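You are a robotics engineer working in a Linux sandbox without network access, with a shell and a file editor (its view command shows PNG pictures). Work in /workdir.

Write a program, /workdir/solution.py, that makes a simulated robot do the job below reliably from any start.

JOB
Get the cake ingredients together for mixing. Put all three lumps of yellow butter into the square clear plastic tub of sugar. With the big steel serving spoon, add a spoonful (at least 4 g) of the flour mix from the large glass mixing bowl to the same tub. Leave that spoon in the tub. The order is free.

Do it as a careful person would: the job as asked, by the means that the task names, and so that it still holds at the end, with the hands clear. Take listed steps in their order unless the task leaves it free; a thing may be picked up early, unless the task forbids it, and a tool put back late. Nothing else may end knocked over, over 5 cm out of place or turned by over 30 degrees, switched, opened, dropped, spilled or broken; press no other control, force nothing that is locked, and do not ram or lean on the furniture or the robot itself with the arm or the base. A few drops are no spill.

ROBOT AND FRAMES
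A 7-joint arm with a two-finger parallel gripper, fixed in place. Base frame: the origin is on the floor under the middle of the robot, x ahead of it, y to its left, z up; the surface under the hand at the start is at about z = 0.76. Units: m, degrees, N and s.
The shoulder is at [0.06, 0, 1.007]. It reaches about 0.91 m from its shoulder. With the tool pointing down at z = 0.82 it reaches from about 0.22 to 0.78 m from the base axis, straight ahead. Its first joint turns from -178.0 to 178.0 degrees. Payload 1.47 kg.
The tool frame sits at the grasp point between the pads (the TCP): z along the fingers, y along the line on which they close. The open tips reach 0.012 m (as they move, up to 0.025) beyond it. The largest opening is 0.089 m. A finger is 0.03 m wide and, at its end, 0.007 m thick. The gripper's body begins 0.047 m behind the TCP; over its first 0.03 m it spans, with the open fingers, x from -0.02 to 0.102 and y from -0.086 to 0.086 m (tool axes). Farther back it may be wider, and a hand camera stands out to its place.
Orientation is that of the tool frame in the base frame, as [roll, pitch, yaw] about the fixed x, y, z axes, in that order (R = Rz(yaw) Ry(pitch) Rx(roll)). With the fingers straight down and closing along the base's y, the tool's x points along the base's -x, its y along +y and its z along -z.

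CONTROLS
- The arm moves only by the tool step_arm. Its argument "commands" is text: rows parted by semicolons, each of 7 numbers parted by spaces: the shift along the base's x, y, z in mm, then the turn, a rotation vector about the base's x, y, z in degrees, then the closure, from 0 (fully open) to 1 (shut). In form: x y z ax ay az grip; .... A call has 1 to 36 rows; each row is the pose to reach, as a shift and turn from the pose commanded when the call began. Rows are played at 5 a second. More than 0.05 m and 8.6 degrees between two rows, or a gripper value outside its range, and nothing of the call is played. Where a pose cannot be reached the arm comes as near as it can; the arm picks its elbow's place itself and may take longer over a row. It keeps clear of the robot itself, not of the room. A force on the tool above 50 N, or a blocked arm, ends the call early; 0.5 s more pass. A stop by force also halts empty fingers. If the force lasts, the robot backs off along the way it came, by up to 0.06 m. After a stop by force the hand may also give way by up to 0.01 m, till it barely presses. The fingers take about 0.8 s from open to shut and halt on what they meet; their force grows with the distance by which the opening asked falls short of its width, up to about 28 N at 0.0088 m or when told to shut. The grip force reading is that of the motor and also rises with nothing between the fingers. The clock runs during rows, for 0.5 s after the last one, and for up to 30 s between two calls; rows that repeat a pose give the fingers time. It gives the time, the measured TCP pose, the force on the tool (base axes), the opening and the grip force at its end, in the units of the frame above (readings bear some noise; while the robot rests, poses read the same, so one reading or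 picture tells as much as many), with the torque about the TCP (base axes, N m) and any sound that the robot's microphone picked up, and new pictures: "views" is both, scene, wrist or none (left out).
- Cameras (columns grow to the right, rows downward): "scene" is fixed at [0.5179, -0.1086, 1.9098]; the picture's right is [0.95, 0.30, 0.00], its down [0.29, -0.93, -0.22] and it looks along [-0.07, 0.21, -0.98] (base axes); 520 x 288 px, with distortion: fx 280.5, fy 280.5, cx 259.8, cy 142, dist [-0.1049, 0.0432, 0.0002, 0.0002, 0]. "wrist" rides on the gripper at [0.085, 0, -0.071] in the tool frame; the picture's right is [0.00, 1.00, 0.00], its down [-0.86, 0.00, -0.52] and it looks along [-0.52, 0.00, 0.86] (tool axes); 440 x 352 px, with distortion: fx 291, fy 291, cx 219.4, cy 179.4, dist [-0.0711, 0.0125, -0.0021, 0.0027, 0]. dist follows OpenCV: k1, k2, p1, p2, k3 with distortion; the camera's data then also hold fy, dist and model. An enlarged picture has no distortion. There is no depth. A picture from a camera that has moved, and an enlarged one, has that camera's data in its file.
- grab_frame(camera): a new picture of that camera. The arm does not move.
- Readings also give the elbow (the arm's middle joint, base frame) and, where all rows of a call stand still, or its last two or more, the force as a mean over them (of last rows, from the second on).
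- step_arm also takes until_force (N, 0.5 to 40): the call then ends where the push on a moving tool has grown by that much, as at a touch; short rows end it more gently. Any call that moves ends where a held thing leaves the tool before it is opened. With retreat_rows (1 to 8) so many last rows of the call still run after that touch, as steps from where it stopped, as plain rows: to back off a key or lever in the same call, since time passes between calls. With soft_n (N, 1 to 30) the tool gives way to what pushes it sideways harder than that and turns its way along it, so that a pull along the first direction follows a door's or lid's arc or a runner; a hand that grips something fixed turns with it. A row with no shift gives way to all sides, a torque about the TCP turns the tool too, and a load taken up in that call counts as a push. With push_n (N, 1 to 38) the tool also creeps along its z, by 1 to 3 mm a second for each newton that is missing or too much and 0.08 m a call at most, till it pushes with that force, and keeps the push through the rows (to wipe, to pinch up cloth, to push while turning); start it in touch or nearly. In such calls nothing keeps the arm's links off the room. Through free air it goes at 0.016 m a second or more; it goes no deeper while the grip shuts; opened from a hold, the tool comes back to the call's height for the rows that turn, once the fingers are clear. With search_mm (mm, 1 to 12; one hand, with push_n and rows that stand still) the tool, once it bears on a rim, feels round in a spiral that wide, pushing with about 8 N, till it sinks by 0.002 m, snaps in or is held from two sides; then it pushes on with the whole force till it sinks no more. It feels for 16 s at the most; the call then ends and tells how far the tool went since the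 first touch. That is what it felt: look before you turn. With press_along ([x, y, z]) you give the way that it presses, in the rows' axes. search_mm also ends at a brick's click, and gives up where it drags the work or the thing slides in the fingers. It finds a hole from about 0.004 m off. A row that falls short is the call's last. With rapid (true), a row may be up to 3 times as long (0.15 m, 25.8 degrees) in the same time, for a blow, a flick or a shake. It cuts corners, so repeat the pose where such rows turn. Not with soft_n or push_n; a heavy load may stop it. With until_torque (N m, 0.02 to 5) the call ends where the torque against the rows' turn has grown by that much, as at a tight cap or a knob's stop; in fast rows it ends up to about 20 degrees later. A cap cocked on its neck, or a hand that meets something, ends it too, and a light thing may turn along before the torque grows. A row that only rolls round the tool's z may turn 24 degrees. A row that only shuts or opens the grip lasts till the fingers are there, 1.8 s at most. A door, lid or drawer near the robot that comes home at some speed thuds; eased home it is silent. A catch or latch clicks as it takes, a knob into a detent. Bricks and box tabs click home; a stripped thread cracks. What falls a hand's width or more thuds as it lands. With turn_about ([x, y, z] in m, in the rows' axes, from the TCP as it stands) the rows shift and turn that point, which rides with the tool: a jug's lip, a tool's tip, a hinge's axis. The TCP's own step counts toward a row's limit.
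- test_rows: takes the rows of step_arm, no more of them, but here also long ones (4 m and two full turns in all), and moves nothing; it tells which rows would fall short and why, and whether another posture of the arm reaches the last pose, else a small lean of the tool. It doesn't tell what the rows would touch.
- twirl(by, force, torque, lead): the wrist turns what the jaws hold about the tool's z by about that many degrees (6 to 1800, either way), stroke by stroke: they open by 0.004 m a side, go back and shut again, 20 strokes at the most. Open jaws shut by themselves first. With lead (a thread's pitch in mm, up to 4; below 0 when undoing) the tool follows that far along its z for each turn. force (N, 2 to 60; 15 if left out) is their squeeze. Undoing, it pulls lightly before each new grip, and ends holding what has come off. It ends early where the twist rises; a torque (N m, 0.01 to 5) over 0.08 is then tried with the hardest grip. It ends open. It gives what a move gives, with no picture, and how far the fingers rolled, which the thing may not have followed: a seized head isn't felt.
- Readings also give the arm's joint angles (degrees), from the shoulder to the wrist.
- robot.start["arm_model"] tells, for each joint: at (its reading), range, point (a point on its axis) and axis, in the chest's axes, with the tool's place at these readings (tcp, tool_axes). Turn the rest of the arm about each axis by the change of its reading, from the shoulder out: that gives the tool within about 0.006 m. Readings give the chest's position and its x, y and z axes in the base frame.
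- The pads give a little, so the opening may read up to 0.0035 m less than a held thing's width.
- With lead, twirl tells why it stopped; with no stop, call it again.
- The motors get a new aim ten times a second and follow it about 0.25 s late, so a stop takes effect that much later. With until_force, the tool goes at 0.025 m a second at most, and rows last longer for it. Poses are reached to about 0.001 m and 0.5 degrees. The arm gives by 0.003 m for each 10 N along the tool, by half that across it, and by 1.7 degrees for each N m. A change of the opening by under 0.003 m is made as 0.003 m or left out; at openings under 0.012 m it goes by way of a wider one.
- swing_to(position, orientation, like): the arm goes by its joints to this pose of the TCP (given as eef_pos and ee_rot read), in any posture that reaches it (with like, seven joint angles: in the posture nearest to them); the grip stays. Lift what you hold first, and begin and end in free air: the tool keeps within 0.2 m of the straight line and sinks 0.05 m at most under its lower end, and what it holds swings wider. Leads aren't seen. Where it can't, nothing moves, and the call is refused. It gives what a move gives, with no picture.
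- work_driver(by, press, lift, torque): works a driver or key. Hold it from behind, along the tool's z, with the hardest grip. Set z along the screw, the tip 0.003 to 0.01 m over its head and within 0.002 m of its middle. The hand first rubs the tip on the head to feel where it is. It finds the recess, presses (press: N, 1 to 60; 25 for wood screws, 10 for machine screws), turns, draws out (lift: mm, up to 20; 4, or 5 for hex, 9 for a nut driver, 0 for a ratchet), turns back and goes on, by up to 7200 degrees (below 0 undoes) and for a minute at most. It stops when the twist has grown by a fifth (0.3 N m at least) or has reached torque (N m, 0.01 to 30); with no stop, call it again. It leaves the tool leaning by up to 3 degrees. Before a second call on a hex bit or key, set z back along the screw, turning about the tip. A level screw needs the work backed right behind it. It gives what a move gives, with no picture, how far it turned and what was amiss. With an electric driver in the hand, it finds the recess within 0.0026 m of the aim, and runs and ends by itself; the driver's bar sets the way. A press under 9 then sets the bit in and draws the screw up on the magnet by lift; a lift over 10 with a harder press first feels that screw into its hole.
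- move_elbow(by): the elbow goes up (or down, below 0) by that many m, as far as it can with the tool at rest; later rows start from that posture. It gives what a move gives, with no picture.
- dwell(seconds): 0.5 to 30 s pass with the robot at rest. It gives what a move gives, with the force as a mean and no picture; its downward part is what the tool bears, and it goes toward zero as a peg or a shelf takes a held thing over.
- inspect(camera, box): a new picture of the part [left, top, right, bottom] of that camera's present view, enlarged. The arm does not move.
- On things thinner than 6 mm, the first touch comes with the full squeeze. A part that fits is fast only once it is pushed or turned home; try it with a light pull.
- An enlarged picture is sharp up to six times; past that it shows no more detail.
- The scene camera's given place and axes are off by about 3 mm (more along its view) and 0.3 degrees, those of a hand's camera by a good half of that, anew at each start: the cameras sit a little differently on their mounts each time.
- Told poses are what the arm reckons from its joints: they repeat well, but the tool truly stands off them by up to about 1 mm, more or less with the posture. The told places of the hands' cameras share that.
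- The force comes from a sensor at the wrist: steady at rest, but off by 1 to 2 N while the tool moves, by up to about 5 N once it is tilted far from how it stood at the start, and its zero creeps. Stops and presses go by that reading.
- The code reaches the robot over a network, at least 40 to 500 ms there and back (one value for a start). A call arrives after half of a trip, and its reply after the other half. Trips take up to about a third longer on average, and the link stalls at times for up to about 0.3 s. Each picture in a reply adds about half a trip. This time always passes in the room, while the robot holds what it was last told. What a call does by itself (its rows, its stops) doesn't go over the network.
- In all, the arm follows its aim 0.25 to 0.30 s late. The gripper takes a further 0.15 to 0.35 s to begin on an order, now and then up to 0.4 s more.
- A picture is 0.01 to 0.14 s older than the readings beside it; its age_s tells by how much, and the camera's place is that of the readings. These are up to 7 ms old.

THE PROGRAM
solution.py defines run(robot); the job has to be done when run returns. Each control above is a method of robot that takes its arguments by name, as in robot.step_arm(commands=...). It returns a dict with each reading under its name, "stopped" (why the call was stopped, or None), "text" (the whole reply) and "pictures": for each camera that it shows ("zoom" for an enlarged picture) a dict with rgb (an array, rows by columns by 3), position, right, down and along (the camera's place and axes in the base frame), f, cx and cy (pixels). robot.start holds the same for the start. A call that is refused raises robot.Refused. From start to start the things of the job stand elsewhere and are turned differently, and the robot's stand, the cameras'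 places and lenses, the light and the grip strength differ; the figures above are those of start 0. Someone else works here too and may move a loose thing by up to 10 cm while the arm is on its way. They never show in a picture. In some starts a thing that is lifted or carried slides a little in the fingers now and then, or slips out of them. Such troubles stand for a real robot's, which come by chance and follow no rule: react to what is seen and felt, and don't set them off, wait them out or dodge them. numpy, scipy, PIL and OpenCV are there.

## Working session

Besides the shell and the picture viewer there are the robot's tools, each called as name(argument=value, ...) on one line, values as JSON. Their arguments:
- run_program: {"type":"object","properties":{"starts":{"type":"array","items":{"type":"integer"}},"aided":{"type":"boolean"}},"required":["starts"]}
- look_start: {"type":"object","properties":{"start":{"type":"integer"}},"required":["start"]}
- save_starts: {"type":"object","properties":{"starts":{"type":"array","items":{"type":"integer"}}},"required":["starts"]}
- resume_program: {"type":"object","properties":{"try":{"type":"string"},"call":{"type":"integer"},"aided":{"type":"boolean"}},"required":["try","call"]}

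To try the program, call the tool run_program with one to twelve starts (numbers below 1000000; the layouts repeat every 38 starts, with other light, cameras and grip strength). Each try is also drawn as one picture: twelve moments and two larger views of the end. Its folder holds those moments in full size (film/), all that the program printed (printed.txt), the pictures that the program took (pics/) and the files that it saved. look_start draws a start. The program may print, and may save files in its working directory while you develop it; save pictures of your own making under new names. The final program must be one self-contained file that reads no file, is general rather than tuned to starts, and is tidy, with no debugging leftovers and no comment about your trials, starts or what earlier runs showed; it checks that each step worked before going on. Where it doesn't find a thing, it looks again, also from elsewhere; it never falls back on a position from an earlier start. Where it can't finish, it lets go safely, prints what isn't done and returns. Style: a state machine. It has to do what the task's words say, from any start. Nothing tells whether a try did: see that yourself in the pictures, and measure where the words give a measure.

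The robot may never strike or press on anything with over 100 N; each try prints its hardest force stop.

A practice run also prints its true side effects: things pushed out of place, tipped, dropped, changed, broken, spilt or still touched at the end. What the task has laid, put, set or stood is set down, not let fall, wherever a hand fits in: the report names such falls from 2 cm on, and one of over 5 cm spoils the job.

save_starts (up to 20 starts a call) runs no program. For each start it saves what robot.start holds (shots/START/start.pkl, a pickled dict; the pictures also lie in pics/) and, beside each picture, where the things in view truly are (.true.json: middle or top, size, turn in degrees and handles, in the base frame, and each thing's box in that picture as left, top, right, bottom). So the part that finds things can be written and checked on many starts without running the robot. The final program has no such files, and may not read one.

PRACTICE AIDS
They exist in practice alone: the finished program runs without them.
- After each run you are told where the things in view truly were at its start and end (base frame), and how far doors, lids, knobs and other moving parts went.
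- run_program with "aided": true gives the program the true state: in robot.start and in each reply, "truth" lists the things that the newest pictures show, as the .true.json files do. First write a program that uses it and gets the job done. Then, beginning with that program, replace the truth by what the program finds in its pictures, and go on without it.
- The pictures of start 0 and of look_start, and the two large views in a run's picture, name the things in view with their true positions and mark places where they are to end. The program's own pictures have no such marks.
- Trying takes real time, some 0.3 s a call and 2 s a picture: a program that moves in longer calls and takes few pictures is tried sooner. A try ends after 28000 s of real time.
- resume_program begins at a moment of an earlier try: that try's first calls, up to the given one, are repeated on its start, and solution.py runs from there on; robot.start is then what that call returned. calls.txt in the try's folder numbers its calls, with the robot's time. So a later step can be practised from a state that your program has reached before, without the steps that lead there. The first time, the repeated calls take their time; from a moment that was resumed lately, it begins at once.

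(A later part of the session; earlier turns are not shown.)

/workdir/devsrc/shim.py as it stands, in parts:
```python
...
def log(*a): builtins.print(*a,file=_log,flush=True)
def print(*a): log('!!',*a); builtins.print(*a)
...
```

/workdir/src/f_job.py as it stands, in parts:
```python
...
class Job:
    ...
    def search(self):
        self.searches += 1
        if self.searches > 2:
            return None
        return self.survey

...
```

```bash
cd /workdir; cat src/e_plan.py; ls runs/012_start8; cut -c1-230 runs/012_start8/log.txt | head -90
```

```text
# ---------------------------------------------------------------- planning


def cheapest(options, feasible, what):
    """The first feasible option in the order of cost; options are (cost, option) pairs."""
    for _, option in sorted(options, key=lambda pair: pair[0]):
        if feasible(option):
            return option
    raise Trouble(f"no way was found to {what}")


def plan_overlook(model, target, distance):
    """A pose high above the table from which the wrist camera sees the target."""
    azimuth = model.azimuth(target)
    poses = [Pose.viewing(target, distance, azimuth, lean) for lean in (20, 5, 35, 50, 65)]
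    return cheapest(enumerate(model.raised(pose, TRAVEL + 0.02) for pose in poses), model.reaches, "look there")


def plan_lump_grip(model, lump, views, tub, bowl):
    """The grip across a narrow side of the lump that keeps the hand farthest from everything else."""
    masks = [(view, clutter(view, lump)) for view in views]
    lifts = np.outer(np.arange(0, 0.15, 0.02), UP)
    options = []
    for side, lean in grid(range(0, 360, 15), (-30, -15, 0, 15, 25, 35, 45, 55)):
        heading, skew = lump.yaw + side, wrap(side, 90)
        turn = abs(wrap(heading - model.azimuth(lump.centre)))
        width = 2 * lump.extent(toward(heading + 90))
        pose = Pose(lump.centre, heading, lean).backed(0.014)
        hand = pose.to_base(np.vstack([hand_points(width + JAW_ROOM), finger_points(width)]))
        if turn > 150 or width > 0.064 or hand[:, 2].min() < TABLE + 0.005:
            continue
        swept = (hand + lifts[:, None]).reshape(-1, 3)
        room = min(tub.clearance(swept).min(), bowl_clearance(bowl, swept).min())
        covered = np.array([view.sample(mask, swept, 1.0) for view, mask in masks])
        exposed = np.interp(swept[:, 2] - TABLE, (0.06, 0.14, 0.23, 0.26), (1, 0.5, 0.2, 0))
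        hidden = covered.min(0) * exposed
        cost = (2 * hidden.max() + 30 * hidden.mean() + 5 * (covered * exposed).mean() + 10 * ramp(room, 0.016, 0)
                + 80 * max(width - 0.042, 0) + abs(skew) / 25 + abs(lean - 10) / 60 + (turn / 130) ** 2)
        if room > 0.003:
            options.append((cost, (pose, width)))
    return cheapest(options, lambda option: model.reaches(option[0], option[0].shifted(0.08 * UP)), "grip the lump")


def lowest_clear(tub, points, margin):
    """How far points above the tub can go straight down before they come within the margin of its wall."""
    drops = np.arange(0, 0.25, 0.002)
    clear = tub.clearance(points - drops[:, None, None] * UP).min(-1) >= margin
    return drops[np.argmin(clear) - 1] if not clear.all() else drops[-1]


def plan_release(model, tub, held, gap, butter):
    """The pose that brings the held lump (points in tool axes) lowest over a free part of the tub's floor."""
    hand = hand_points(gap + RELEASE_ROOM)
    options = []
    for heading, (lean, distance) in itertools.product(tub.corners(), grid((-20, -10, 0, 10, 20), np.arange(-0.03, 0.031, 0.01))):
        turn = abs(wrap(heading - model.azimuth(tub.centre)))
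        if turn > 140:
            continue
        high = Pose.holding(held.mean(0), tub.spot(heading, distance, TRAVEL), heading, lean)
        lump = high.to_base(held)
        drop = min(lowest_clear(tub, high.to_base(hand), 0.004), lowest_clear(tub, lump, 0.004))
        fall = lump[:, 2].min() - drop - SUGAR
        crowd = np.sum(np.linalg.norm((butter - lump.mean(0))[:, :2], axis=1) < 0.028)
        cost = 100 * fall + 0.02 * crowd - 30 * abs(distance) + (turn / 200) ** 2
        if fall < 0.065:
            options.append((cost, high.shifted(-drop * UP)))
    return cheapest(options, lambda pose: model.reaches(pose, pose.shifted(0.1 * UP)), "lower the lump into the tub")


@dataclass
class SpoonHold:
    """How the spoon sits in the fingers: the station gripped, and by how much it is steeper than the tool leans."""

    station: float
    pitch: float

    def on_tool(self, station, across=0.0):
        tool = Pose(np.zeros(3), 0.0, 0.0)
        spoon = Spoon(np.zeros(3), 0.0, self.pitch)
        return tool.to_tool(spoon.point(station, across) - spoon.point(self.station)) + [0, 0, 0.012]

    def pose(self, station, place, heading, tilt):
        """The tool pose that brings a station of the spoon to this place, with this heading and tilt."""
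        return Pose.holding(self.on_tool(station), place, heading, tilt - self.pitch)

    def spoon(self, pose):
        return Spoon(pose.to_base(self.on_tool(0.0)), pose.heading, pose.lean + self.pitch)

    def outline(self):
        stations = np.arange(Spoon.TIP, Spoon.END, 0.005)
        return self.on_tool(stations, np.outer([-1, 0, 1], Spoon.half_width(stations))).reshape(-1, 3)


def plan_dig(grip, tilt):
    """Poses that draw the buried head up and out of the flour until the spoon is level."""
    return [Pose(grip.p + share * (0.03 * toward(grip.heading) + 0.042 * UP), grip.heading, grip.lean - share * tilt)
            for share in (1 / 3, 2 / 3, 1)]


def pouring_poses(tub, hold, heading):
    """From level over the tub to steep within it: the head sinks below the rim as it tilts."""
    steps = ((-0.042, 0.03, LEVEL), (-0.042, 0.0, 12), (-0.04, -0.02, 24), (-0.038, -0.04, 40), (-0.035, -0.055, 60))
    return [hold.pose(Spoon.TIP, tub.spot(heading, distance, TUB_RIM + height), heading, tilt)
            for distance, height, tilt in steps]


def pouring_ways(model, tub, hold, butter):
    """The corners of the tub over which the handle can point, the best first."""
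    def cost(heading):
        crowd = np.sum(np.linalg.norm((butter - tub.spot(heading, -0.03, 0))[:, :2], axis=1) < 0.025)
        return 0.01 * crowd + abs(abs(wrap(heading - model.azimuth(tub.centre))) - 60) / 60

    return [heading for heading in sorted(tub.corners(), key=cost)
            if abs(wrap(heading - model.azimuth(tub.centre))) < 125 and model.reaches(*pouring_poses(tub, hold, heading))]


def plan_spoon_grip(model, spoon, tub, butter):
    """A grip near the spoon's middle, at a lean that leaves the way out of the flour and into the tub in reach."""
    def feasible(hold):
        grip = hold.pose(hold.station, spoon.point(hold.station), spoon.heading, spoon.tilt)
        level = plan_dig(grip, spoon.tilt)[-1]
        return (model.reaches(grip, grip.backed(0.06), level)
                and pouring_ways(model, tub, replace(hold, pitch=hold.pitch + SAG), butter))

    return cheapest(enumerate(SpoonHold(0.008, pitch) for pitch in range(3, -18, -4)), feasible, "grip the spoon")


def plan_spoon_rest(model, tub, hold, heading):
    """The pose, as near as the hand allows to how the spoon will lie, that brings its tip down to the sugar."""
    hand, outline = hand_points(SPOON_GAP), hold.outline()
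    options = []
    for distance, tilt in grid(np.arange(-0.052, -0.029, 0.004), range(40, 63, 2)):
        high = hold.pose(Spoon.TIP, tub.spot(heading, distance, TUB_RIM), heading, tilt)
        drop = min(lowest_clear(tub, high.to_base(hand), 0.004), lowest_clear(tub, high.to_base(outline), 0.0),
                   TUB_RIM - SUGAR + 0.005)
        low = high.shifted(-drop * UP)
        options.append((hold.spoon(low).centre[2] - drop, low))
    return cheapest(options, model.reaches, "stand the spoon in the tub")


def plan_spoon_lean(tub, hold, pose):
    """From a pose with the spoon's tip down, the one that leans it as far toward the rim as the hand allows."""
    hand, outline, spoon = hand_points(SPOON_GAP), hold.outline(), hold.spoon(pose)
    for tilt in np.arange(spoon.tilt, 30, -1.0):
        lower = hold.pose(Spoon.TIP, spoon.point(Spoon.TIP), spoon.heading, tilt)
        upper = lower.to_base(outline[outline[:, 0] > -0.03])
        if tub.clearance(lower.to_base(hand)).min() < 0.003 or tub.clearance(upper).min() < 0.003:
            break
        pose = lower
    return pose


calls.txt
film
film.png
log.txt
pics
printed.txt
solution.py
STATE survey cpu 1.4
  1 step_arm t5.4 p[0.2272, -0.3853, 1.1] rot[180.0, -10.1, -66.7] F[-0.5, 0.2, 0.1] gap 0.0888 sq 0.0 q[-67, -20, 0, 118, 0, 72, 0] 
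  2 grab_frame scene
     T piece [0.292, 0.365, 0.784] y159.0 t0 | tub [0.454, 0.218, 0.831] y80.0 t0 | piece [0.56, 0.374, 0.789] y45.0 t0 | piece [0.661, 0.197, 0.782] y-45.0 t0 | spoon [0.702, -0.06, 0.833] y-173.0 t33
  3 inspect scene
     T piece [0.292, 0.365, 0.784] y159.0 t0 | tub [0.454, 0.218, 0.831] y80.0 t0 | piece [0.56, 0.374, 0.789] y45.0 t0 | piece [0.661, 0.197, 0.782] y-45.0 t0 | spoon [0.702, -0.06, 0.833] y-173.0 t33
  4 inspect scene
     T piece [0.292, 0.365, 0.784] y159.0 t0 | tub [0.454, 0.218, 0.831] y80.0 t0 | piece [0.56, 0.374, 0.789] y45.0 t0 | piece [0.661, 0.197, 0.782] y-45.0 t0 | spoon [0.702, -0.06, 0.833] y-173.0 t33
  5 inspect scene
     T piece [0.292, 0.365, 0.784] y159.0 t0 | tub [0.454, 0.218, 0.831] y80.0 t0 | piece [0.56, 0.374, 0.789] y45.0 t0 | piece [0.661, 0.197, 0.782] y-45.0 t0 | spoon [0.702, -0.06, 0.833] y-173.0 t33
   -> (Tub(centre=array([0.452, 0.216, 0.902]), yaw=np.float64(-9.863081965723808), score=np.float64(0.9172460964527035)), array([ 0.649, -0.076,  0.866]), array([0.555, 0.37 , 0.784]), 0)
STATE size_up_lump cpu 3.5
  6 step_arm t13.9 p[0.5597, 0.3732, 1.0097] rot[179.8, -20.0, 36.6] F[0.1, 0.0, 0.0] gap 0.0888 sq 0.1 q[-5, 20, 48, 98, -21, 49, 13] 
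  7 grab_frame wrist
     T piece [0.292, 0.365, 0.784] y159.0 t0 | tub [0.454, 0.218, 0.831] y80.0 t0 | piece [0.56, 0.374, 0.789] y45.0 t0 | piece [0.661, 0.197, 0.782] y-45.0 t0 | spoon [0.702, -0.06, 0.833] y-173.0 t33
   -> (Lump(centre=array([0.562, 0.374, 0.789]), yaw=np.float64(133.8281442382723), half=(np.float64(0.027239843884810166), np.float64(0.02125515904124427), np.float64(0.029419031395594982))), (Pose(p=array([0.559, 0.377, 0.803]),
STATE grip_lump cpu 4.8
  8 step_arm t19.5 p[0.559, 0.3767, 0.8573] rot[-179.9, -15.1, -46.1] F[-1.0, 0.3, 0.1] gap 0.0667 sq 0.0 q[22, 39, 27, 85, -36, 64, 107] 
  9 step_arm t22.5 p[0.5594, 0.3766, 0.8023] rot[-179.9, -15.1, -46.1] F[-1.1, 0.7, 0.5] gap 0.0667 sq 0.0 q[23, 43, 25, 87, -38, 58, 110] 
  10 grab_frame wrist
     T piece [0.292, 0.365, 0.784] y159.0 t0 | tub [0.454, 0.218, 0.831] y80.0 t0 | piece [0.56, 0.374, 0.789] y45.0 t0 | piece [0.661, 0.197, 0.782] y-45.0 t0 | spoon [0.702, -0.06, 0.833] y-173.0 t33
  11 step_arm t23.8 p[0.5592, 0.3769, 0.8024] rot[-179.9, -15.1, -46.1] F[-1.1, 0.4, 0.2] gap 0.0429 sq 0.0 q[23, 43, 25, 87, -38, 58, 110] 
  12 step_arm t25.2 p[0.5592, 0.377, 0.8025] rot[-179.9, -15.1, -46.1] F[-1.1, 0.4, 0.2] gap 0.0389 sq 0.1 q[23, 43, 25, 87, -38, 58, 110] 
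  13 step_arm t26.5 p[0.5592, 0.3769, 0.8025] rot[-179.9, -15.1, -46.1] F[-1.2, 0.3, 0.1] gap 0.036 sq 0.0 q[23, 43, 25, 87, -38, 58, 110] 
  14 step_arm t27.8 p[0.559, 0.3769, 0.8026] rot[180.0, -15.1, -46.1] F[-1.2, 0.4, 0.2] gap 0.0304 sq 18.1 q[23, 43, 25, 87, -38, 58, 110] 
  15 step_arm t28.9 p[0.559, 0.3769, 0.8026] rot[180.0, -15.1, -46.1] F[-1.1, 0.3, 0.2] gap 0.0472 sq 0.0 q[23, 43, 25, 87, -38, 58, 110] 
  16 step_arm t30.1 p[0.559, 0.3769, 0.8026] rot[180.0, -15.1, -46.1] F[-1.1, 0.5, 0.2] gap 0.0403 sq 0.0 q[23, 43, 25, 87, -38, 58, 110] 
  17 step_arm t31.4 p[0.559, 0.3769, 0.8026] rot[180.0, -15.1, -46.1] F[-1.1, 0.4, 0.2] gap 0.0446 sq 0.1 q[23, 43, 25, 87, -38, 58, 110] 
  18 step_arm t32.7 p[0.559, 0.3769, 0.8026] rot[180.0, -15.1, -46.1] F[-1.0, 0.5, 0.2] gap 0.0383 sq 0.0 q[23, 43, 25, 87, -38, 58, 110] 
   -> 
STATE carry_lump cpu 4.9
  19 step_arm t34.3 p[0.559, 0.3768, 0.8176] rot[180.0, -15.1, -46.1] F[-1.1, 0.5, 0.1] gap 0.0383 sq 0.0 q[23, 42, 25, 86, -37, 60, 109] 
!! carry_lump: the lump is no longer squeezed
STATE recover cpu 5.0
  20 step_arm t36.3 p[0.5593, 0.3768, 0.8682] rot[180.0, -15.1, -46.1] F[-1.1, 0.4, 0.0] gap 0.0383 sq 0.0 q[23, 38, 26, 84, -34, 65, 106] 
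   -> 
STATE survey cpu 5.0
  21 step_arm t43.3 p[0.2262, -0.3856, 1.1002] rot[179.9, -9.8, -66.4] F[-0.6, 0.3, 0.2] gap 0.0888 sq 0.1 q[-45, -20, -17, 117, -7, 73, 6] 
  22 move_elbow t44.2 p[0.2267, -0.3855, 1.1001] rot[179.9, -9.8, -66.4] F[-0.7, 0.3, 0.2] gap 0.0888 sq 0.0 q[-45, -20, -17, 117, -7, 73, 6] 
  23 grab_frame scene
     T piece [0.292, 0.365, 0.784] y159.0 t0 | tub [0.454, 0.218, 0.831] y80.0 t0 | piece [0.561, 0.375, 0.789] y45.0 t0 | piece [0.661, 0.197, 0.782] y-45.0 t0 | spoon [0.702, -0.06, 0.833] y-173.0 t33
  24 inspect scene
     T piece [0.292, 0.365, 0.784] y159.0 t0 | tub [0.454, 0.218, 0.831] y80.0 t0 | piece [0.561, 0.375, 0.789] y45.0 t0 | piece [0.661, 0.197, 0.782] y-45.0 t0 | spoon [0.702, -0.06, 0.833] y-173.0 t33
  25 inspect scene
     T piece [0.292, 0.365, 0.784] y159.0 t0 | tub [0.454, 0.218, 0.831] y80.0 t0 | piece [0.561, 0.375, 0.789] y45.0 t0 | piece [0.661, 0.197, 0.782] y-45.0 t0 | spoon [0.702, -0.06, 0.833] y-173.0 t33
   -> (Tub(centre=array([0.452, 0.216, 0.902]), yaw=np.float64(-9.850609200984266), score=np.float64(0.9166439353261439)), array([ 0.649, -0.076,  0.866]), array([0.56 , 0.37 , 0.784]), 0)
STATE size_up_lump cpu 6.6
  26 step_arm t52.3 p[0.5647, 0.3736, 1.0098] rot[-179.8, -19.8, 36.4] F[-0.2, -0.1, 0.1] gap 0.0888 sq 0.2 q[9, 17, 31, 97, -12, 48, 8] 
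  27 grab_frame wrist
     T piece [0.292, 0.365, 0.784] y159.0 t0 | tub [0.454, 0.218, 0.831] y80.0 t0 | piece [0.561, 0.375, 0.789] y45.0 t0 | piece [0.661, 0.197, 0.782] y-45.0 t0 | spoon [0.702, -0.06, 0.833] y-173.0 t33
   -> (Lump(centre=array([0.563, 0.375, 0.789]), yaw=np.float64(134.7742431027924), half=(np.float64(0.02719066421929604), np.float64(0.020565749758189693), np.float64(0.029365917356839726))), (Pose(p=array([0.561, 0.377, 0.803]),
STATE grip_lump cpu 8.1
  28 step_arm t58.1 p[0.5605, 0.3777, 0.8579] rot[-179.9, -15.0, -45.3] F[-1.0, 0.3, 0.3] gap 0.0647 sq 0.0 q[33, 37, 12, 86, -26, 60, 101] 
  29 step_arm t61.1 p[0.5603, 0.3773, 0.8022] rot[-179.9, -15.0, -45.3] F[-1.2, 0.3, 0.3] gap 0.0647 sq 0.1 q[33, 41, 10, 88, -27, 54, 103] 
  30 grab_frame wrist
     T piece [0.292, 0.365, 0.784] y159.0 t0 | tub [0.454, 0.218, 0.831] y80.0 t0 | piece [0.561, 0.375, 0.789] y45.0 t0 | piece [0.661, 0.197, 0.782] y-45.0 t0 | spoon [0.702, -0.06, 0.833] y-173.0 t33
  31 step_arm t62.7 p[0.5604, 0.3773, 0.8026] rot[-179.9, -15.0, -45.3] F[-1.2, 0.2, 0.3] gap 0.0409 sq 0.0 q[33, 41, 10, 88, -27, 54, 103] 
  32 step_arm t64.0 p[0.5604, 0.3773, 0.8026] rot[-179.9, -15.0, -45.3] F[-1.3, 0.2, 0.3] gap 0.0376 sq 0.0 q[33, 41, 10, 88, -27, 54, 103] 
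  33 step_arm t65.3 p[0.5604, 0.3773, 0.8026] rot[-179.9, -15.0, -45.3] F[-1.1, 0.2, 0.4] gap 0.0347 sq 0.0 q[33, 41, 10, 88, -27, 54, 103] 
  34 step_arm t66.7 p[0.5603, 0.3773, 0.8026] rot[-179.9, -15.0, -45.3] F[-1.3, 0.2, 0.5] gap 0.032 sq 4.7 q[33, 41, 10, 88, -27, 54, 103] 
   -> 
STATE carry_lump cpu 8.2
  35 step_arm t68.3 p[0.561, 0.3775, 0.8179] rot[-179.9, -15.0, -45.3] F[-1.2, 0.2, -0.5] gap 0.032 sq 4.6 q[33, 40, 11, 87, -27, 56, 102] 
  36 step_arm t73.7 p[0.4397, 0.2066, 0.9893] rot[-179.9, 20.1, 35.2] F[0.2, 0.2, -0.2] gap 0.032 sq 4.0 q[8, 10, 23, 101, -5, 91, -3] 
  37 grab_frame wrist
     T piece [0.292, 0.365, 0.784] y159.0 t0 | tub [0.454, 0.218, 0.831] y80.0 t0 | piece [0.435, 0.204, 0.976] y126.0 t35 | piece [0.661, 0.197, 0.782] y-45.0 t0 | spoon [0.702, -0.06, 0.833] y-173.0 t33
   -> Tub(centre=array([0.456, 0.218, 0.902]), yaw=np.float64(-9.14896383434234), score=np.float64(0.5898186577964418))
STATE release_lump cpu 9.9
  38 step_arm t76.9 p[0.4437, 0.2089, 0.9519] rot[-179.9, 20.1, 35.9] F[0.1, 0.0, -0.2] gap 0.032 sq 4.5 q[9, 12, 23, 104, -6, 85, -2] 
  39 step_arm t80.9 p[0.4439, 0.2089, 0.871] rot[-179.9, 20.1, 35.9] F[0.0, 0.1, -0.2] gap 0.032 sq 4.3 q[9, 17, 22, 111, -8, 73, 0] 
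  40 grab_frame wrist
     T piece [0.292, 0.365, 0.784] y159.0 t0 | tub [0.454, 0.218, 0.831] y80.0 t0 | piece [0.439, 0.206, 0.858] y126.0 t35 | piece [0.661, 0.197, 0.782] y-45.0 t0 | spoon [0.702, -0.06, 0.833] y-173.0 t33
  41 step_arm t82.2 p[0.4439, 0.209, 0.8712] rot[-179.9, 20.1, 35.8] F[0.1, 0.0, 0.4] gap 0.0429 sq 0.1 q[9, 17, 22, 111, -8, 73, 0] 
  42 step_arm t85.0 p[0.4436, 0.2088, 0.9902] rot[-179.9, 20.0, 35.9] F[-0.1, 0.0, 0.2] gap 0.0429 sq 0.0 q[9, 10, 23, 100, -5, 91, -3] 
   -> 
STATE survey cpu 10.9
  43 step_arm t90.0 p[0.2266, -0.3853, 1.0999] rot[180.0, -9.9, -66.3] F[-0.6, 0.2, 0.3] gap 0.0888 sq 0.2 q[-42, -21, -20, 117, -8, 73, 7] 
  44 move_elbow t90.9 p[0.2269, -0.3853, 1.0998] rot[180.0, -9.8, -66.3] F[-0.6, 0.3, 0.3] gap 0.0888 sq 0.0 q[-42, -21, -20, 117, -8, 73, 7] 
  45 grab_frame scene
     T piece [0.292, 0.365, 0.784] y159.0 t0 | tub [0.454, 0.218, 0.831] y80.0 t0 | piece [0.446, 0.204, 0.803] y129.0 t54 | piece [0.661, 0.197, 0.782] y-45.0 t0 | spoon [0.702, -0.06, 0.833] y-173.0 t33
  46 inspect scene
     T piece [0.292, 0.365, 0.784] y159.0 t0 | tub [0.454, 0.218, 0.831] y80.0 t0 | piece [0.446, 0.204, 0.803] y129.0 t54 | piece [0.661, 0.197, 0.782] y-45.0 t0 | spoon [0.702, -0.06, 0.833] y-173.0 t33
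  47 inspect scene
     T piece [0.292, 0.365, 0.784] y159.0 t0 | tub [0.454, 0.218, 0.831] y80.0 t0 | piece [0.446, 0.204, 0.803] y129.0 t54 | piece [0.661, 0.197, 0.782] y-45.0 t0 | spoon [0.702, -0.06, 0.833] y-173.0 t33
   -> (Tub(centre=array([0.452, 0.216, 0.902]), yaw=np.float64(-9.824940743077022), score=np.float64(0.9184153390536925)), array([ 0.649, -0.076,  0.866]), array([0.66 , 0.19 , 0.784]), 81)
STATE size_up_lump cpu 12.4
  48 step_arm t98.0 p[0.6651, 0.1915, 1.01] rot[-179.9, -20.1, 17.5] F[-0.7, 0.0, 0.2] gap 0.0888 sq 0.2 q[4, 17, 15, 96, -6, 48, 4] 
  49 grab_frame wrist
     T piece [0.292, 0.365, 0.784] y159.0 t0 | tub [0.454, 0.218, 0.831] y80.0 t0 | piece [0.446, 0.204, 0.803] y129.0 t54 | piece [0.661, 0.197, 0.782] y-45.0 t0 | spoon [0.702, -0.06, 0.833] y-173.0 t33
   -> (Lump(centre=array([0.664, 0.195, 0.783]), yaw=np.float64(34.8718052856457), half=(np.float64(0.019838312462932606), np.float64(0.02133290621792374), np.float64(0.02303953871535764))), (Pose(p=array([0.659, 0.191, 0.796]), h
```

```bash
cd /workdir; head -20 runs/012_start8/calls.txt | cut -c1-260; cat runs/012_start8/printed.txt; grep -n "" runs/012_start8/log.txt | grep -v "     T " | sed -n 62,175p | cut -c1-175
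```

```text
1 5.4 s step_arm
2 5.4 s grab_frame
3 6.6 s inspect
4 7.4 s inspect
5 7.5 s inspect
6 13.9 s step_arm
7 13.9 s grab_frame
8 19.5 s step_arm
9 22.5 s step_arm
10 22.5 s grab_frame
11 23.8 s step_arm
12 25.2 s step_arm
13 26.5 s step_arm
14 27.8 s step_arm
15 28.9 s step_arm
16 30.1 s step_arm
17 31.4 s step_arm
18 32.7 s step_arm
19 34.3 s step_arm
20 36.3 s step_arm
carry_lump: the lump is no longer squeezed
carry_lump: the lump is no longer squeezed
carry_lump: the held thing slipped out of the fingers
carry_lump: the held thing slipped out of the fingers
grip_lump: the held thing slipped out of the fingers
75:   -> 
76:STATE survey cpu 10.9
77:  43 step_arm t90.0 p[0.2266, -0.3853, 1.0999] rot[180.0, -9.9, -66.3] F[-0.6, 0.2, 0.3] gap 0.0888 sq 0.2 q[-42, -21, -20, 117, -8, 73, 7] 
78:  44 move_elbow t90.9 p[0.2269, -0.3853, 1.0998] rot[180.0, -9.8, -66.3] F[-0.6, 0.3, 0.3] gap 0.0888 sq 0.0 q[-42, -21, -20, 117, -8, 73, 7] 
79:  45 grab_frame scene
81:  46 inspect scene
83:  47 inspect scene
85:   -> (Tub(centre=array([0.452, 0.216, 0.902]), yaw=np.float64(-9.824940743077022), score=np.float64(0.9184153390536925)), array([ 0.649, -0.076,  0.866]), array([0.66 , 0.
86:STATE size_up_lump cpu 12.4
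87:  48 step_arm t98.0 p[0.6651, 0.1915, 1.01] rot[-179.9, -20.1, 17.5] F[-0.7, 0.0, 0.2] gap 0.0888 sq 0.2 q[4, 17, 15, 96, -6, 48, 4] 
88:  49 grab_frame wrist
90:   -> (Lump(centre=array([0.664, 0.195, 0.783]), yaw=np.float64(34.8718052856457), half=(np.float64(0.019838312462932606), np.float64(0.02133290621792374), np.float64(0.023
91:STATE grip_lump cpu 13.8
92:  50 step_arm t101.9 p[0.6588, 0.192, 0.8503] rot[179.9, -25.1, 34.8] F[-0.1, 0.1, 0.3] gap 0.0667 sq 0.1 q[-1, 27, 18, 113, 2, 18, -22] 
93:  51 step_arm t104.9 p[0.6591, 0.1913, 0.7955] rot[179.9, -25.1, 34.8] F[-0.2, 0.0, 0.1] gap 0.0667 sq 0.1 q[1, 34, 16, 113, 0, 11, -22] 
94:  52 grab_frame wrist
96:  53 step_arm t106.3 p[0.659, 0.1913, 0.7955] rot[179.9, -25.1, 34.8] F[-0.3, 0.1, 0.2] gap 0.0429 sq 0.0 q[1, 34, 16, 113, 0, 11, -22] 
97:  54 step_arm t107.6 p[0.659, 0.1913, 0.7957] rot[179.9, -25.1, 34.8] F[-0.1, 0.1, 0.3] gap 0.037 sq 16.6 q[1, 33, 16, 113, 0, 11, -22] 
98:  55 step_arm t108.6 p[0.659, 0.1912, 0.7957] rot[179.9, -25.1, 34.8] F[-0.2, 0.1, 0.1] gap 0.0531 sq 0.0 q[1, 33, 16, 113, 0, 11, -22] 
99:  56 step_arm t109.8 p[0.659, 0.1912, 0.7957] rot[179.9, -25.1, 34.8] F[-0.2, 0.0, 0.2] gap 0.0465 sq 0.0 q[1, 33, 16, 113, 0, 11, -22] 
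100:  57 step_arm t111.2 p[0.659, 0.1912, 0.7957] rot[179.9, -25.1, 34.8] F[-0.3, 0.0, 0.1] gap 0.0505 sq 0.1 q[1, 33, 16, 113, 0, 11, -22] 
101:  58 step_arm t112.4 p[0.659, 0.1912, 0.7957] rot[179.9, -25.1, 34.8] F[-0.3, 0.0, 0.2] gap 0.0432 sq 0.1 q[1, 33, 16, 113, 0, 11, -22] 
102:   -> 
103:STATE carry_lump cpu 13.9
104:  59 step_arm t114.1 p[0.659, 0.1914, 0.8104] rot[179.9, -25.1, 34.8] F[-0.2, 0.1, -0.1] gap 0.0432 sq 0.0 q[0, 32, 17, 113, 0, 13, -22] 
105:!! carry_lump: the lump is no longer squeezed
106:STATE recover cpu 13.9
107:  60 step_arm t116.1 p[0.6596, 0.1913, 0.8609] rot[179.9, -25.1, 34.8] F[-0.2, 0.0, 0.0] gap 0.0432 sq 0.0 q[-1, 26, 18, 112, 2, 20, -22] 
108:   -> 
109:STATE survey cpu 13.9
110:  61 step_arm t122.3 p[0.2269, -0.3856, 1.1001] rot[-179.8, -10.0, -66.6] F[-0.8, 0.4, 0.3] gap 0.0888 sq 0.0 q[-47, -20, -16, 117, -6, 72, 5] 
111:  62 move_elbow t123.2 p[0.2272, -0.3856, 1.1] rot[-179.8, -10.0, -66.5] F[-0.7, 0.3, 0.3] gap 0.0888 sq 0.0 q[-47, -20, -16, 117, -6, 72, 5] 
112:  63 grab_frame scene
114:  64 inspect scene
116:  65 inspect scene
118:   -> (Tub(centre=array([0.452, 0.216, 0.902]), yaw=np.float64(-9.873051863290115), score=np.float64(0.9178054492520099)), array([ 0.649, -0.076,  0.866]), array([0.285, 0
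119:STATE size_up_lump cpu 15.1
120:  66 step_arm t131.1 p[0.2875, 0.3646, 1.0099] rot[-179.9, -19.9, 57.9] F[0.4, -0.2, 0.0] gap 0.0888 sq 0.1 q[19, -29, 35, 138, 24, 48, -18] 
121:  67 grab_frame wrist
123:   -> (Lump(centre=array([0.293, 0.366, 0.783]), yaw=np.float64(63.685056373247924), half=(np.float64(0.02103482414958827), np.float64(0.021069752977777217), np.float64(0.
124:STATE grip_lump cpu 16.8
125:  68 step_arm t136.6 p[0.2999, 0.3641, 0.8496] rot[179.9, 29.9, -11.2] F[1.7, -0.3, 0.4] gap 0.0677 sq 0.1 q[2, 21, 46, 120, 12, 62, 52] 
126:  69 step_arm t139.6 p[0.3, 0.3637, 0.7945] rot[179.9, 29.9, -11.2] F[1.7, -0.2, 0.4] gap 0.0677 sq 0.0 q[5, 28, 42, 122, 8, 54, 52] 
127:  70 grab_frame wrist
129:  71 step_arm t141.1 p[0.2999, 0.3636, 0.7946] rot[179.9, 29.9, -11.2] F[1.7, -0.2, 0.4] gap 0.0436 sq 0.0 q[5, 28, 42, 122, 8, 54, 52] 
130:  72 step_arm t142.4 p[0.2999, 0.3637, 0.7946] rot[179.9, 29.9, -11.2] F[1.7, -0.3, 0.3] gap 0.0409 sq 0.1 q[5, 28, 42, 122, 8, 54, 52] 
131:  73 step_arm t143.8 p[0.2999, 0.3636, 0.7946] rot[179.9, 29.9, -11.2] F[1.7, -0.3, 0.4] gap 0.0376 sq 0.0 q[5, 28, 42, 122, 8, 54, 52] 
132:  74 step_arm t145.1 p[0.2999, 0.3636, 0.7947] rot[179.9, 29.9, -11.2] F[1.5, -0.3, 0.6] gap 0.0353 sq 4.4 q[5, 28, 42, 122, 8, 54, 52] 
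133:   -> 
134:STATE carry_lump cpu 16.9
135:  75 step_arm t146.8 p[0.3009, 0.364, 0.8097] rot[179.9, 29.9, -11.2] F[1.4, -0.2, -0.3] gap 0.0353 sq 4.5 q[5, 26, 43, 121, 9, 56, 52] 
136:  76 step_arm t151.4 p[0.4586, 0.2192, 0.9898] rot[-180.0, -10.1, 34.8] F[-0.3, 0.3, -0.3] gap 0.0353 sq 5.0 q[-10, -14, 36, 127, 12, 54, -15] 
137:  77 grab_frame wrist
139:   -> Tub(centre=array([0.456, 0.218, 0.902]), yaw=np.float64(-10.818533429316759), score=np.float64(0.6554308897504588))
140:STATE release_lump cpu 18.4
141:  78 step_arm t154.3 p[0.462, 0.2222, 0.952] rot[-179.9, -9.9, 34.3] F[0.0, 0.1, -0.3] gap 0.0353 sq 4.9 q[-10, -10, 37, 131, 10, 48, -13] 
142:  79 step_arm t158.4 p[0.462, 0.2217, 0.8676] rot[-179.9, -9.9, 34.3] F[-0.2, 0.2, -0.4] gap 0.0353 sq 5.1 q[-10, 0, 38, 138, 1, 32, -7] 
143:  80 grab_frame wrist
145:  81 step_arm t159.5 p[0.4621, 0.2217, 0.8678] rot[-179.9, -10.0, 34.3] F[-0.2, 0.1, 0.1] gap 0.0459 sq 0.1 q[-10, 0, 38, 138, 1, 32, -7] 
146:  82 step_arm t162.3 p[0.4622, 0.2219, 0.9902] rot[-179.9, -10.0, 34.3] F[-0.1, 0.3, -0.1] gap 0.0459 sq 0.1 q[-8, -12, 35, 126, 10, 54, -13] 
147:   -> 
148:STATE survey cpu 19.2
149:  83 step_arm t167.5 p[0.227, -0.3858, 1.0996] rot[-179.9, -10.0, -66.8] F[-0.8, 0.5, 0.0] gap 0.0884 sq 0.2 q[-55, -20, -10, 117, -4, 72, 3] 
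150:  84 grab_frame scene
152:  85 inspect scene
154:  86 inspect scene
156:   -> (Tub(centre=array([0.452, 0.216, 0.902]), yaw=np.float64(-9.777159721930687), score=np.float64(0.9202250755605287)), array([ 0.649, -0.076,  0.866]), array([0.66 , 0
157:STATE size_up_lump cpu 20.7
158:  87 step_arm t174.8 p[0.6647, 0.1921, 1.0102] rot[179.9, -20.1, 17.5] F[-0.6, 0.2, 0.0] gap 0.0884 sq 0.1 q[-8, 18, 30, 96, -13, 48, 8] 
159:  88 grab_frame wrist
161:   -> (Lump(centre=array([0.665, 0.193, 0.782]), yaw=np.float64(36.92720412732323), half=(np.float64(0.01991370039704548), np.float64(0.020687201598790873), np.float64(0.0
162:STATE grip_lump cpu 21.5
163:  89 step_arm t178.2 p[0.66, 0.1901, 0.8495] rot[180.0, -25.0, 36.9] F[-0.3, 0.1, 0.1] gap 0.0657 sq 0.0 q[-13, 30, 30, 112, -12, 19, -15] 
164:  90 step_arm t181.2 p[0.6602, 0.19, 0.795] rot[180.0, -25.0, 36.9] F[-0.3, 0.0, -0.1] gap 0.0657 sq 0.1 q[-9, 36, 26, 112, -15, 13, -14] 
165:  91 grab_frame wrist
167:  92 step_arm t182.6 p[0.6603, 0.1899, 0.7952] rot[180.0, -25.0, 36.9] F[-0.4, 0.0, 0.0] gap 0.0416 sq 0.1 q[-9, 36, 26, 112, -15, 13, -14] 
168:  93 step_arm t183.9 p[0.6603, 0.1899, 0.7949] rot[180.0, -25.0, 36.9] F[-0.1, 0.0, 0.2] gap 0.0373 sq 0.1 q[-9, 36, 26, 112, -15, 13, -14] 
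169:  94 step_arm t185.1 p[0.6601, 0.1897, 0.7952] rot[180.0, -24.9, 36.8] F[-0.2, 0.1, 0.4] gap 0.037 sq 10.2 q[-9, 36, 26, 112, -15, 13, -14] 
170:  95 step_arm t186.7 p[0.66, 0.1897, 0.7952] rot[180.0, -24.9, 36.8] F[-0.2, 0.1, 0.1] gap 0.0446 sq 0.1 q[-9, 36, 26, 112, -15, 13, -14] 
171:  96 step_arm t187.9 p[0.66, 0.1897, 0.7952] rot[-179.9, -24.9, 36.8] F[-0.2, 0.0, 0.2] gap 0.0389 sq 0.3 q[-9, 36, 26, 112, -15, 13, -14] 
172:  97 step_arm t189.2 p[0.66, 0.1897, 0.7952] rot[180.0, -24.9, 36.8] F[-0.1, 0.1, 0.1] gap 0.0416 sq 0.1 q[-9, 36, 26, 112, -15, 13, -14] 
173:  98 step_arm t191.2 p[0.6603, 0.1897, 0.7954] rot[-179.9, -25.0, 36.8] F[-0.4, 0.1, 2.7] gap 0.0343 sq 20.2 q[-9, 36, 26, 112, -15, 13, -14] 
174:   -> 
175:STATE carry_lump cpu 21.6
176:  99 step_arm t191.7 p[0.6607, 0.1896, 0.7974] rot[-179.9, -24.9, 36.7] F[-0.4, 0.0, 0.5] gap 0.036 sq 2.1 q[-9, 36, 26, 112, -15, 13, -14] stopped in row 2: the held thin
177:!! carry_lump: the held thing slipped out of the fingers
178:STATE recover cpu 21.6
179:  100 step_arm t193.7 p[0.6611, 0.1893, 0.8474] rot[-179.9, -24.9, 36.7] F[0.0, 0.2, -0.4] gap 0.036 sq 1.8 q[-13, 30, 30, 112, -12, 19, -15] 
180:   -> 
181:STATE survey cpu 21.6
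182:  101 step_arm t200.0 p[0.2268, -0.3848, 1.0997] rot[-179.7, -9.9, -66.7] F[-0.8, 0.4, 0.0] gap 0.0888 sq 0.1 q[-63, -19, -3, 117, -1, 72, 1] 
183:  102 grab_frame scene
185:  103 inspect scene
187:  104 inspect scene
189:   -> (Tub(centre=array([0.452, 0.216, 0.902]), yaw=np.float64(-9.803167129524141), score=np.float64(0.9217766673617513)), array([ 0.649, -0.076,  0.866]), array([0.67 , 0
190:STATE size_up_lump cpu 22.9
191:  105 step_arm t206.7 p[0.675, 0.1721, 1.0101] rot[-180.0, -20.1, 15.6] F[-0.7, 0.3, -0.1] gap 0.0888 sq 0.1 q[-16, 20, 36, 95, -16, 49, 10] 
192:  106 grab_frame wrist
194:   -> (Lump(centre=array([0.675, 0.176, 0.782]), yaw=np.float64(120.75031368179945), half=(np.float64(0.01975374055094613), np.float64(0.019960532202048603), np.float64(0.
195:STATE grip_lump cpu 23.7
196:  107 step_arm t209.8 p[0.669, 0.1745, 0.849] rot[179.8, -24.9, 15.7] F[-0.9, 0.2, 0.2] gap 0.0647 sq 0.1 q[-10, 29, 27, 111, -33, 20, 24] 
197:  108 step_arm t212.7 p[0.6692, 0.1748, 0.7947] rot[179.8, -24.9, 15.7] F[-0.8, 0.3, 0.0] gap 0.0647 sq 0.1 q[-5, 35, 20, 110, -39, 14, 29] 
198:  109 grab_frame wrist
200:  110 step_arm t214.1 p[0.6691, 0.1747, 0.7947] rot[179.8, -24.9, 15.7] F[-0.9, 0.3, -0.1] gap 0.0409 sq 0.1 q[-5, 35, 20, 110, -39, 14, 29] 
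201:  111 step_arm t215.4 p[0.6691, 0.1747, 0.7947] rot[179.8, -24.9, 15.7] F[-0.7, 0.3, 0.1] gap 0.038 sq 0.2 q[-5, 35, 20, 110, -39, 14, 29] 
202:  112 step_arm t217.5 p[0.6692, 0.1748, 0.795] rot[179.9, -25.0, 15.6] F[-0.6, -0.1, 2.5] gap 0.037 sq 4.3 q[-5, 35, 20, 110, -38, 14, 29] 
203:   -> 
204:STATE carry_lump cpu 23.8
205:  113 step_arm t218.7 p[0.6693, 0.1754, 0.8082] rot[179.8, -24.9, 15.7] F[-0.6, 0.3, -0.5] gap 0.0327 sq 16.6 q[-6, 34, 21, 110, -37, 15, 28] stopped in row 4: the held th
206:!! carry_lump: the held thing slipped out of the fingers
207:STATE recover cpu 23.8
208:  114 step_arm t220.7 p[0.6692, 0.175, 0.8585] rot[179.8, -24.9, 15.7] F[-0.8, 0.2, -0.2] gap 0.0353 sq 0.0 q[-10, 28, 27, 111, -31, 21, 23] 
209:   -> 
210:STATE survey cpu 23.8
```

```bash
cd /workdir; cat > tmp/grips.py <<'E'
import re,glob,sys
for f in sorted(glob.glob(sys.argv[1]+'/log.txt')):
    print(f)
    st=None; seq=[]
    for l in open(f):
        if l.startswith('STATE'):
            s=l.split()[1]
            if s=='grip_lump': seq=[]
            if st=='carry_lump' and seq: print('   ',' '.join(seq)); seq=[]
            if s=='carry_lump': seq.append('|')
            st=s
        m=re.search(r'gap ([\d.]+) sq ([\d.]+)',l)
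        if m and st in('grip_lump','carry_lump') and float(m[1])<0.058: seq.append(f"{float(m[1])*1000:.1f}/{m[2]}"+('*' if 'left the' in l else ''))
E
python3 tmp/grips.py 'runs/011*'; python3 tmp/grips.py 'runs/012*'
```

```text
runs/011_start0/log.txt
    40.8/0.0 38.0/0.1 34.8/2.0 34.0/6.5 | 34.0/7.7 33.2/5.9
    40.0/0.0 36.8/0.0 34.8/2.4 33.6/6.9 | 33.6/7.2 33.6/7.3
    42.4/0.0 39.6/0.1 37.6/2.9 36.4/9.6 | 36.4/9.6 36.4/7.1
runs/012_start1/log.txt
    42.8/0.1 40.0/0.1 36.8/0.1 34.1/2.9 38.7/0.1 33.5/4.3 | 33.5/4.9 33.5/3.8
    42.0/0.1 39.3/0.1 37.6/3.4 41.2/0.1 37.6/4.0 | 37.6/4.5 37.6/4.9
    38.7/0.0 35.2/1.4 39.3/0.0 34.8/3.6 38.4/0.1 34.5/4.5 | 34.5/4.4 34.5/4.6
runs/012_start10/log.txt
    40.9/0.1 38.1/0.6 36.4/5.1 | 36.4/5.5 36.4/5.4
runs/012_start2/log.txt
    34.8/0.1 33.6/3.0 37.2/0.1 33.2/5.1 | 33.2/4.9 33.2/4.4
    40.8/0.0 35.6/21.2 53.2/0.0 47.2/0.1 51.2/0.1 44.0/0.0 | 44.4/0.1
    39.6/0.1 34.8/20.5 52.0/0.0 45.2/0.0 49.2/0.0 43.2/0.2 | 43.2/0.0
    41.6/0.1 39.2/3.7 44.0/0.1 38.8/4.6 | 38.8/4.6 38.8/4.7
    38.4/0.1 36.8/2.3 40.4/0.0 36.4/4.4 | 36.4/4.2 36.4/3.7
runs/012_start3/log.txt
    42.8/0.0 38.7/0.0 36.0/0.0 34.1/2.3 38.1/0.1 33.2/4.8 | 33.2/5.0 33.2/5.0
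runs/012_start4/log.txt
    52.0/0.2 49.7/1.3 52.9/0.2 48.3/5.2 | 48.3/5.1 48.3/4.3
    39.6/2.8 43.2/0.0 38.9/5.7 | 38.9/6.2 38.9/5.7
    36.3/5.5 | 36.3/5.4 36.3/5.5
runs/012_start5/log.txt
    49.0/0.1 44.9/0.1 42.2/0.0 39.1/0.2 34.7/3.9 | 34.3/1.8 34.3/2.1
    42.5/0.0 39.4/2.6 44.5/0.0 39.1/4.2 | 39.1/4.7 37.1/0.1*
    44.5/0.1 38.1/17.9 55.8/0.1 49.0/0.0 52.7/0.1 45.6/0.0 | 45.6/0.0
    42.2/0.1 36.4/19.7 53.0/0.1 47.3/0.1 51.3/0.1 44.5/0.0 | 44.5/0.1
    42.8/0.0 40.1/2.4 43.5/0.1 39.1/5.2 | 47.3/0.0*
runs/012_start6/log.txt
    52.1/0.0 48.9/0.1 45.6/0.5 44.0/4.6 | 41.3/0.0*
    48.9/0.1 45.6/0.1 42.9/0.1 39.2/0.8 35.1/0.4 33.2/2.6 38.1/0.1 32.7/3.6 36.7/0.0 32.4/5.8 | 32.1/4.5 30.0/0.0*
    35.9/0.4 34.3/5.3 | 34.3/5.5 34.3/5.3
    40.0/0.0 38.1/2.4 41.6/0.1 37.3/3.6 41.3/0.0 36.7/5.7 | 36.7/5.4 36.7/5.8
    39.7/0.0 36.7/0.1 33.5/7.8 41.3/0.1 35.1/0.0 39.2/0.1 34.0/3.2 | 34.0/3.3 34.0/3.5
runs/012_start7/log.txt
    41.9/0.1 38.7/0.0 35.8/0.1 30.7/20.6 48.6/0.1 41.6/0.1 45.4/0.0 38.7/0.0 | 38.7/0.1
    40.6/0.1 36.8/0.1 33.6/0.0 32.0/2.5 35.5/0.1 31.4/6.1 36.8/0.1 31.7/4.0 | 31.7/4.0 31.7/4.1
    36.8/0.2 35.2/4.4 | 35.2/4.1 35.2/4.9
    40.6/0.1 38.4/4.2 | 38.4/4.5 38.4/4.2
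runs/012_start8/log.txt
    42.9/0.0 38.9/0.1 36.0/0.0 30.4/18.1 47.2/0.0 40.3/0.0 44.6/0.1 38.3/0.0 | 38.3/0.0
    40.9/0.0 37.6/0.0 34.7/0.0 32.0/4.7 | 32.0/4.6 32.0/4.0
    42.9/0.0 37.0/16.6 53.1/0.0 46.5/0.0 50.5/0.1 43.2/0.1 | 43.2/0.0
    43.6/0.0 40.9/0.1 37.6/0.0 35.3/4.4 | 35.3/4.5 35.3/5.0
    41.6/0.1 37.3/0.1 37.0/10.2 44.6/0.1 38.9/0.3 41.6/0.1 34.3/20.2 | 36.0/2.1*
    40.9/0.1 38.0/0.2 37.0/4.3 | 32.7/16.6*
    46.9/0.2 43.6/0.0 41.3/3.5 45.9/0.1 40.9/4.2 | 40.9/3.9 40.9/4.1
runs/012_start9/log.txt
    36.1/0.0 33.7/2.1 37.6/0.0 33.2/3.3 36.7/0.1 32.3/5.7 | 32.3/5.3 32.3/5.6
    38.1/0.0 35.2/1.2 39.2/0.0 34.3/4.0 | 34.3/4.3 34.3/4.2
    36.7/0.1 34.8/2.0 38.7/0.0 34.1/5.0 | 34.1/5.4 34.1/4.6
```

```bash
cd /workdir; cat > solution.py <<'E'
def run(robot):
    f=open('log.txt','w')
    def g(mm,rows=1):
        r=robot.step_arm(commands='; '.join([f"0 0 0 0 0 0 {1-mm/88.8:.4f}"]*rows))
        return r
    def s(r): return f"{r['finger_gap']*1000:.1f}/{r['grasp_force']}@{r['time']}"+('*' if r['stopped'] else '')
    for lead in (10,3.3):
        for a in (36,35,34.5,34,33.5,33,32.5,32,31.5,31,30.5,30,29,28):
            g(46)
            r0=g(a+lead) if lead<10 else robot.dwell(seconds=0.5)
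            r=g(a); d=robot.dwell(seconds=0.5); e=robot.dwell(seconds=2)
            print(lead,a,s(r0),s(r),s(d),s(e),file=f,flush=True)
    print(r['text'],file=f,flush=True)
    g(50)
E
```

```text
(no output)
```

resume_program(try="runs/012_start8", call=10, aided=true)

```text
start 8: the program ran to its end; ended at 232 s after 141 calls; force stops 0; side effects: none; picture: runs/013_start8/film.png
truly, at the start (base frame, m): butter piece middle [0.292, 0.365, 0.784], turned 159.0 degrees; clear plastic tub middle [0.454, 0.218, 0.831], turned 80.0 degrees; butter piece middle [0.56, 0.374, 0.789], turned 45.0 degrees; butter piece middle [0.661, 0.197, 0.782], turned -45.0 degrees; steel serving spoon middle [0.702, -0.06, 0.833], turned -173.0 degrees; large glass mixing bowl middle [0.654, -0.067, 0.813], turned -90.0 degrees
truly, at the end (base frame, m): butter piece middle [0.292, 0.365, 0.784], turned 159.0 degrees; clear plastic tub middle [0.454, 0.218, 0.831], turned 80.0 degrees; butter piece middle [0.562, 0.375, 0.789], turned 48.0 degrees; butter piece middle [0.661, 0.197, 0.782], turned -45.0 degrees; steel serving spoon middle [0.702, -0.06, 0.833], turned -173.0 degrees; large glass mixing bowl middle [0.654, -0.067, 0.813], turned -90.0 degrees; steel salt mill middle [0.718, 0.351, 0.812], turned -90.0 degrees; salt mill plunger middle [0.718, 0.351, 0.878], slid to -0.0 (shut 0.0, open 0.016); strawberry middle [0.78, 0.304, 0.781], turned 33.0 degrees; strawberry middle [0.776, 0.26, 0.781], turned 8.0 degrees; strawberry middle [0.806, 0.328, 0.78], turned -70.0 degrees; strawberry middle [0.794, 0.278, 0.784], turned 71.0 degrees; strawberry middle [0.806, 0.301, 0.797], turned -40.0 degrees; strawberry middle [0.829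, 0.312, 0.782], turned -38.0 degrees; strawberry middle [0.797, 0.228, 0.78], turned -134.0 degrees; strawberry middle [0.814, 0.249, 0.784], turned -62.0 degrees
truly, parts that move: salt mill plunger slides from 0 (shut) to 16 (open) mm: -0 at the start, -0 to -0 on the way, -0 at the end
```

```bash
cd /workdir; cat runs/013_start8/log.txt
```

```text
10 36 45.9/0.2@24.9 36.0/0.2@26.3 36.0/0.1@27.3 36.0/0.1@29.9
10 35 45.9/0.1@32.1 34.7/0.1@33.1 34.7/0.2@34.2 34.7/0.1@36.7
10 34.5 45.9/0.0@39.0 34.7/0.0@40.2 34.7/0.0@41.2 34.7/0.1@43.8
10 34 45.9/0.1@46.1 34.3/1.0@47.3 34.3/1.1@48.3 34.3/0.6@50.9
10 33.5 46.5/0.1@53.2 34.0/1.5@54.6 34.0/2.4@55.6 34.0/2.0@58.2
10 33 45.9/0.0@60.5 38.3/2.0@62.6* 33.3/1.1@63.6 33.3/1.1@66.2
10 32.5 46.5/0.0@68.5 32.7/1.0@69.9 32.7/1.0@71.1 32.7/0.9@73.6
10 32 45.5/0.0@75.9 32.3/2.0@77.1 32.3/2.2@78.2 32.3/1.8@80.7
10 31.5 46.5/0.1@83.2 32.3/2.3@84.3 32.3/2.2@85.4 32.3/2.5@88.0
10 31 46.5/0.0@90.3 34.7/0.1@92.7* 32.0/2.2@93.8 32.0/2.5@96.4
10 30.5 45.9/0.0@98.7 31.7/4.2@99.9 31.7/4.7@101.0 31.7/4.1@103.5
10 30 46.5/0.1@105.8 31.4/4.9@107.1 31.4/5.6@108.1 31.4/5.0@110.7
10 29 45.9/0.0@112.9 30.7/7.9@114.5 30.7/8.1@115.6 30.7/8.0@118.1
10 28 46.5/0.0@120.4 30.7/9.2@122.3 30.7/8.9@123.4 30.7/9.5@126.0
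3.3 36 39.3/0.1@128.4 36.0/0.0@129.7 36.0/0.0@130.8 36.0/0.1@133.3
3.3 35 38.0/0.0@135.7 35.3/0.1@137.1 35.3/0.1@138.1 35.3/0.1@140.7
3.3 34.5 38.0/0.1@143.1 34.0/0.0@144.4 34.0/0.0@145.5 34.0/0.0@148.1
3.3 34 37.3/0.1@150.9 34.0/0.1@152.2 34.0/0.0@153.3 34.0/0.1@155.8
3.3 33.5 37.3/0.2@158.6 33.3/0.2@160.0 33.3/0.1@161.0 33.3/0.0@163.6
3.3 33 36.0/0.1@166.0 33.3/0.0@167.3 33.3/0.0@168.4 33.3/0.1@170.9
3.3 32.5 36.0/0.1@173.3 32.3/0.3@174.7 32.3/1.0@175.7 32.3/0.6@178.3
3.3 32 35.6/0.1@181.1 32.7/0.5@182.4 32.7/0.2@183.5 32.7/0.2@186.0
3.3 31.5 34.7/0.1@188.6 29.7/19.5@189.9 32.3/0.3@191.0 32.3/0.9@193.5
3.3 31 34.3/0.1@195.9 29.0/20.0@197.3 31.7/1.4@198.3 31.7/1.5@200.9
3.3 30.5 33.7/0.1@203.3 31.4/2.4@204.6 31.4/2.2@205.7 31.4/2.0@208.3
3.3 30 33.3/0.1@211.1 30.7/4.3@212.4 30.7/4.9@213.5 30.7/4.4@216.0
3.3 29 32.3/0.1@218.4 30.4/5.1@219.8 30.4/5.5@220.8 30.4/6.0@223.4
3.3 28 31.7/1.0@225.8 30.4/6.9@227.6 30.4/6.6@228.6 30.4/7.2@231.2
time: 227.6
eef_pos: [0.5593, 0.3775, 0.8034]
ee_rot: [-179.8, -15.1, -46.2]
ft_force: [-1.4, 0.2, 2.4]
mean force: [-1.31, 0.4, 1.0]
moment: [-0.1, -0.15, 0.01]
finger_gap: 0.0304
grasp_force: 6.9
joint angles: [23.0, 43.3, 24.8, 86.6, -38.3, 58.3, 109.8]
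elbow: [0.2679, 0.112, 1.187]
joints allow a turn about the tool's z of: [70.0, -290.0]
chest position: [0.0001, 0.0, 1.0071]
chest axes: [[1.0, 0.0, 0.0], [0.0, 1.0, 0.0], [0.0, 0.0, 1.0]]
```

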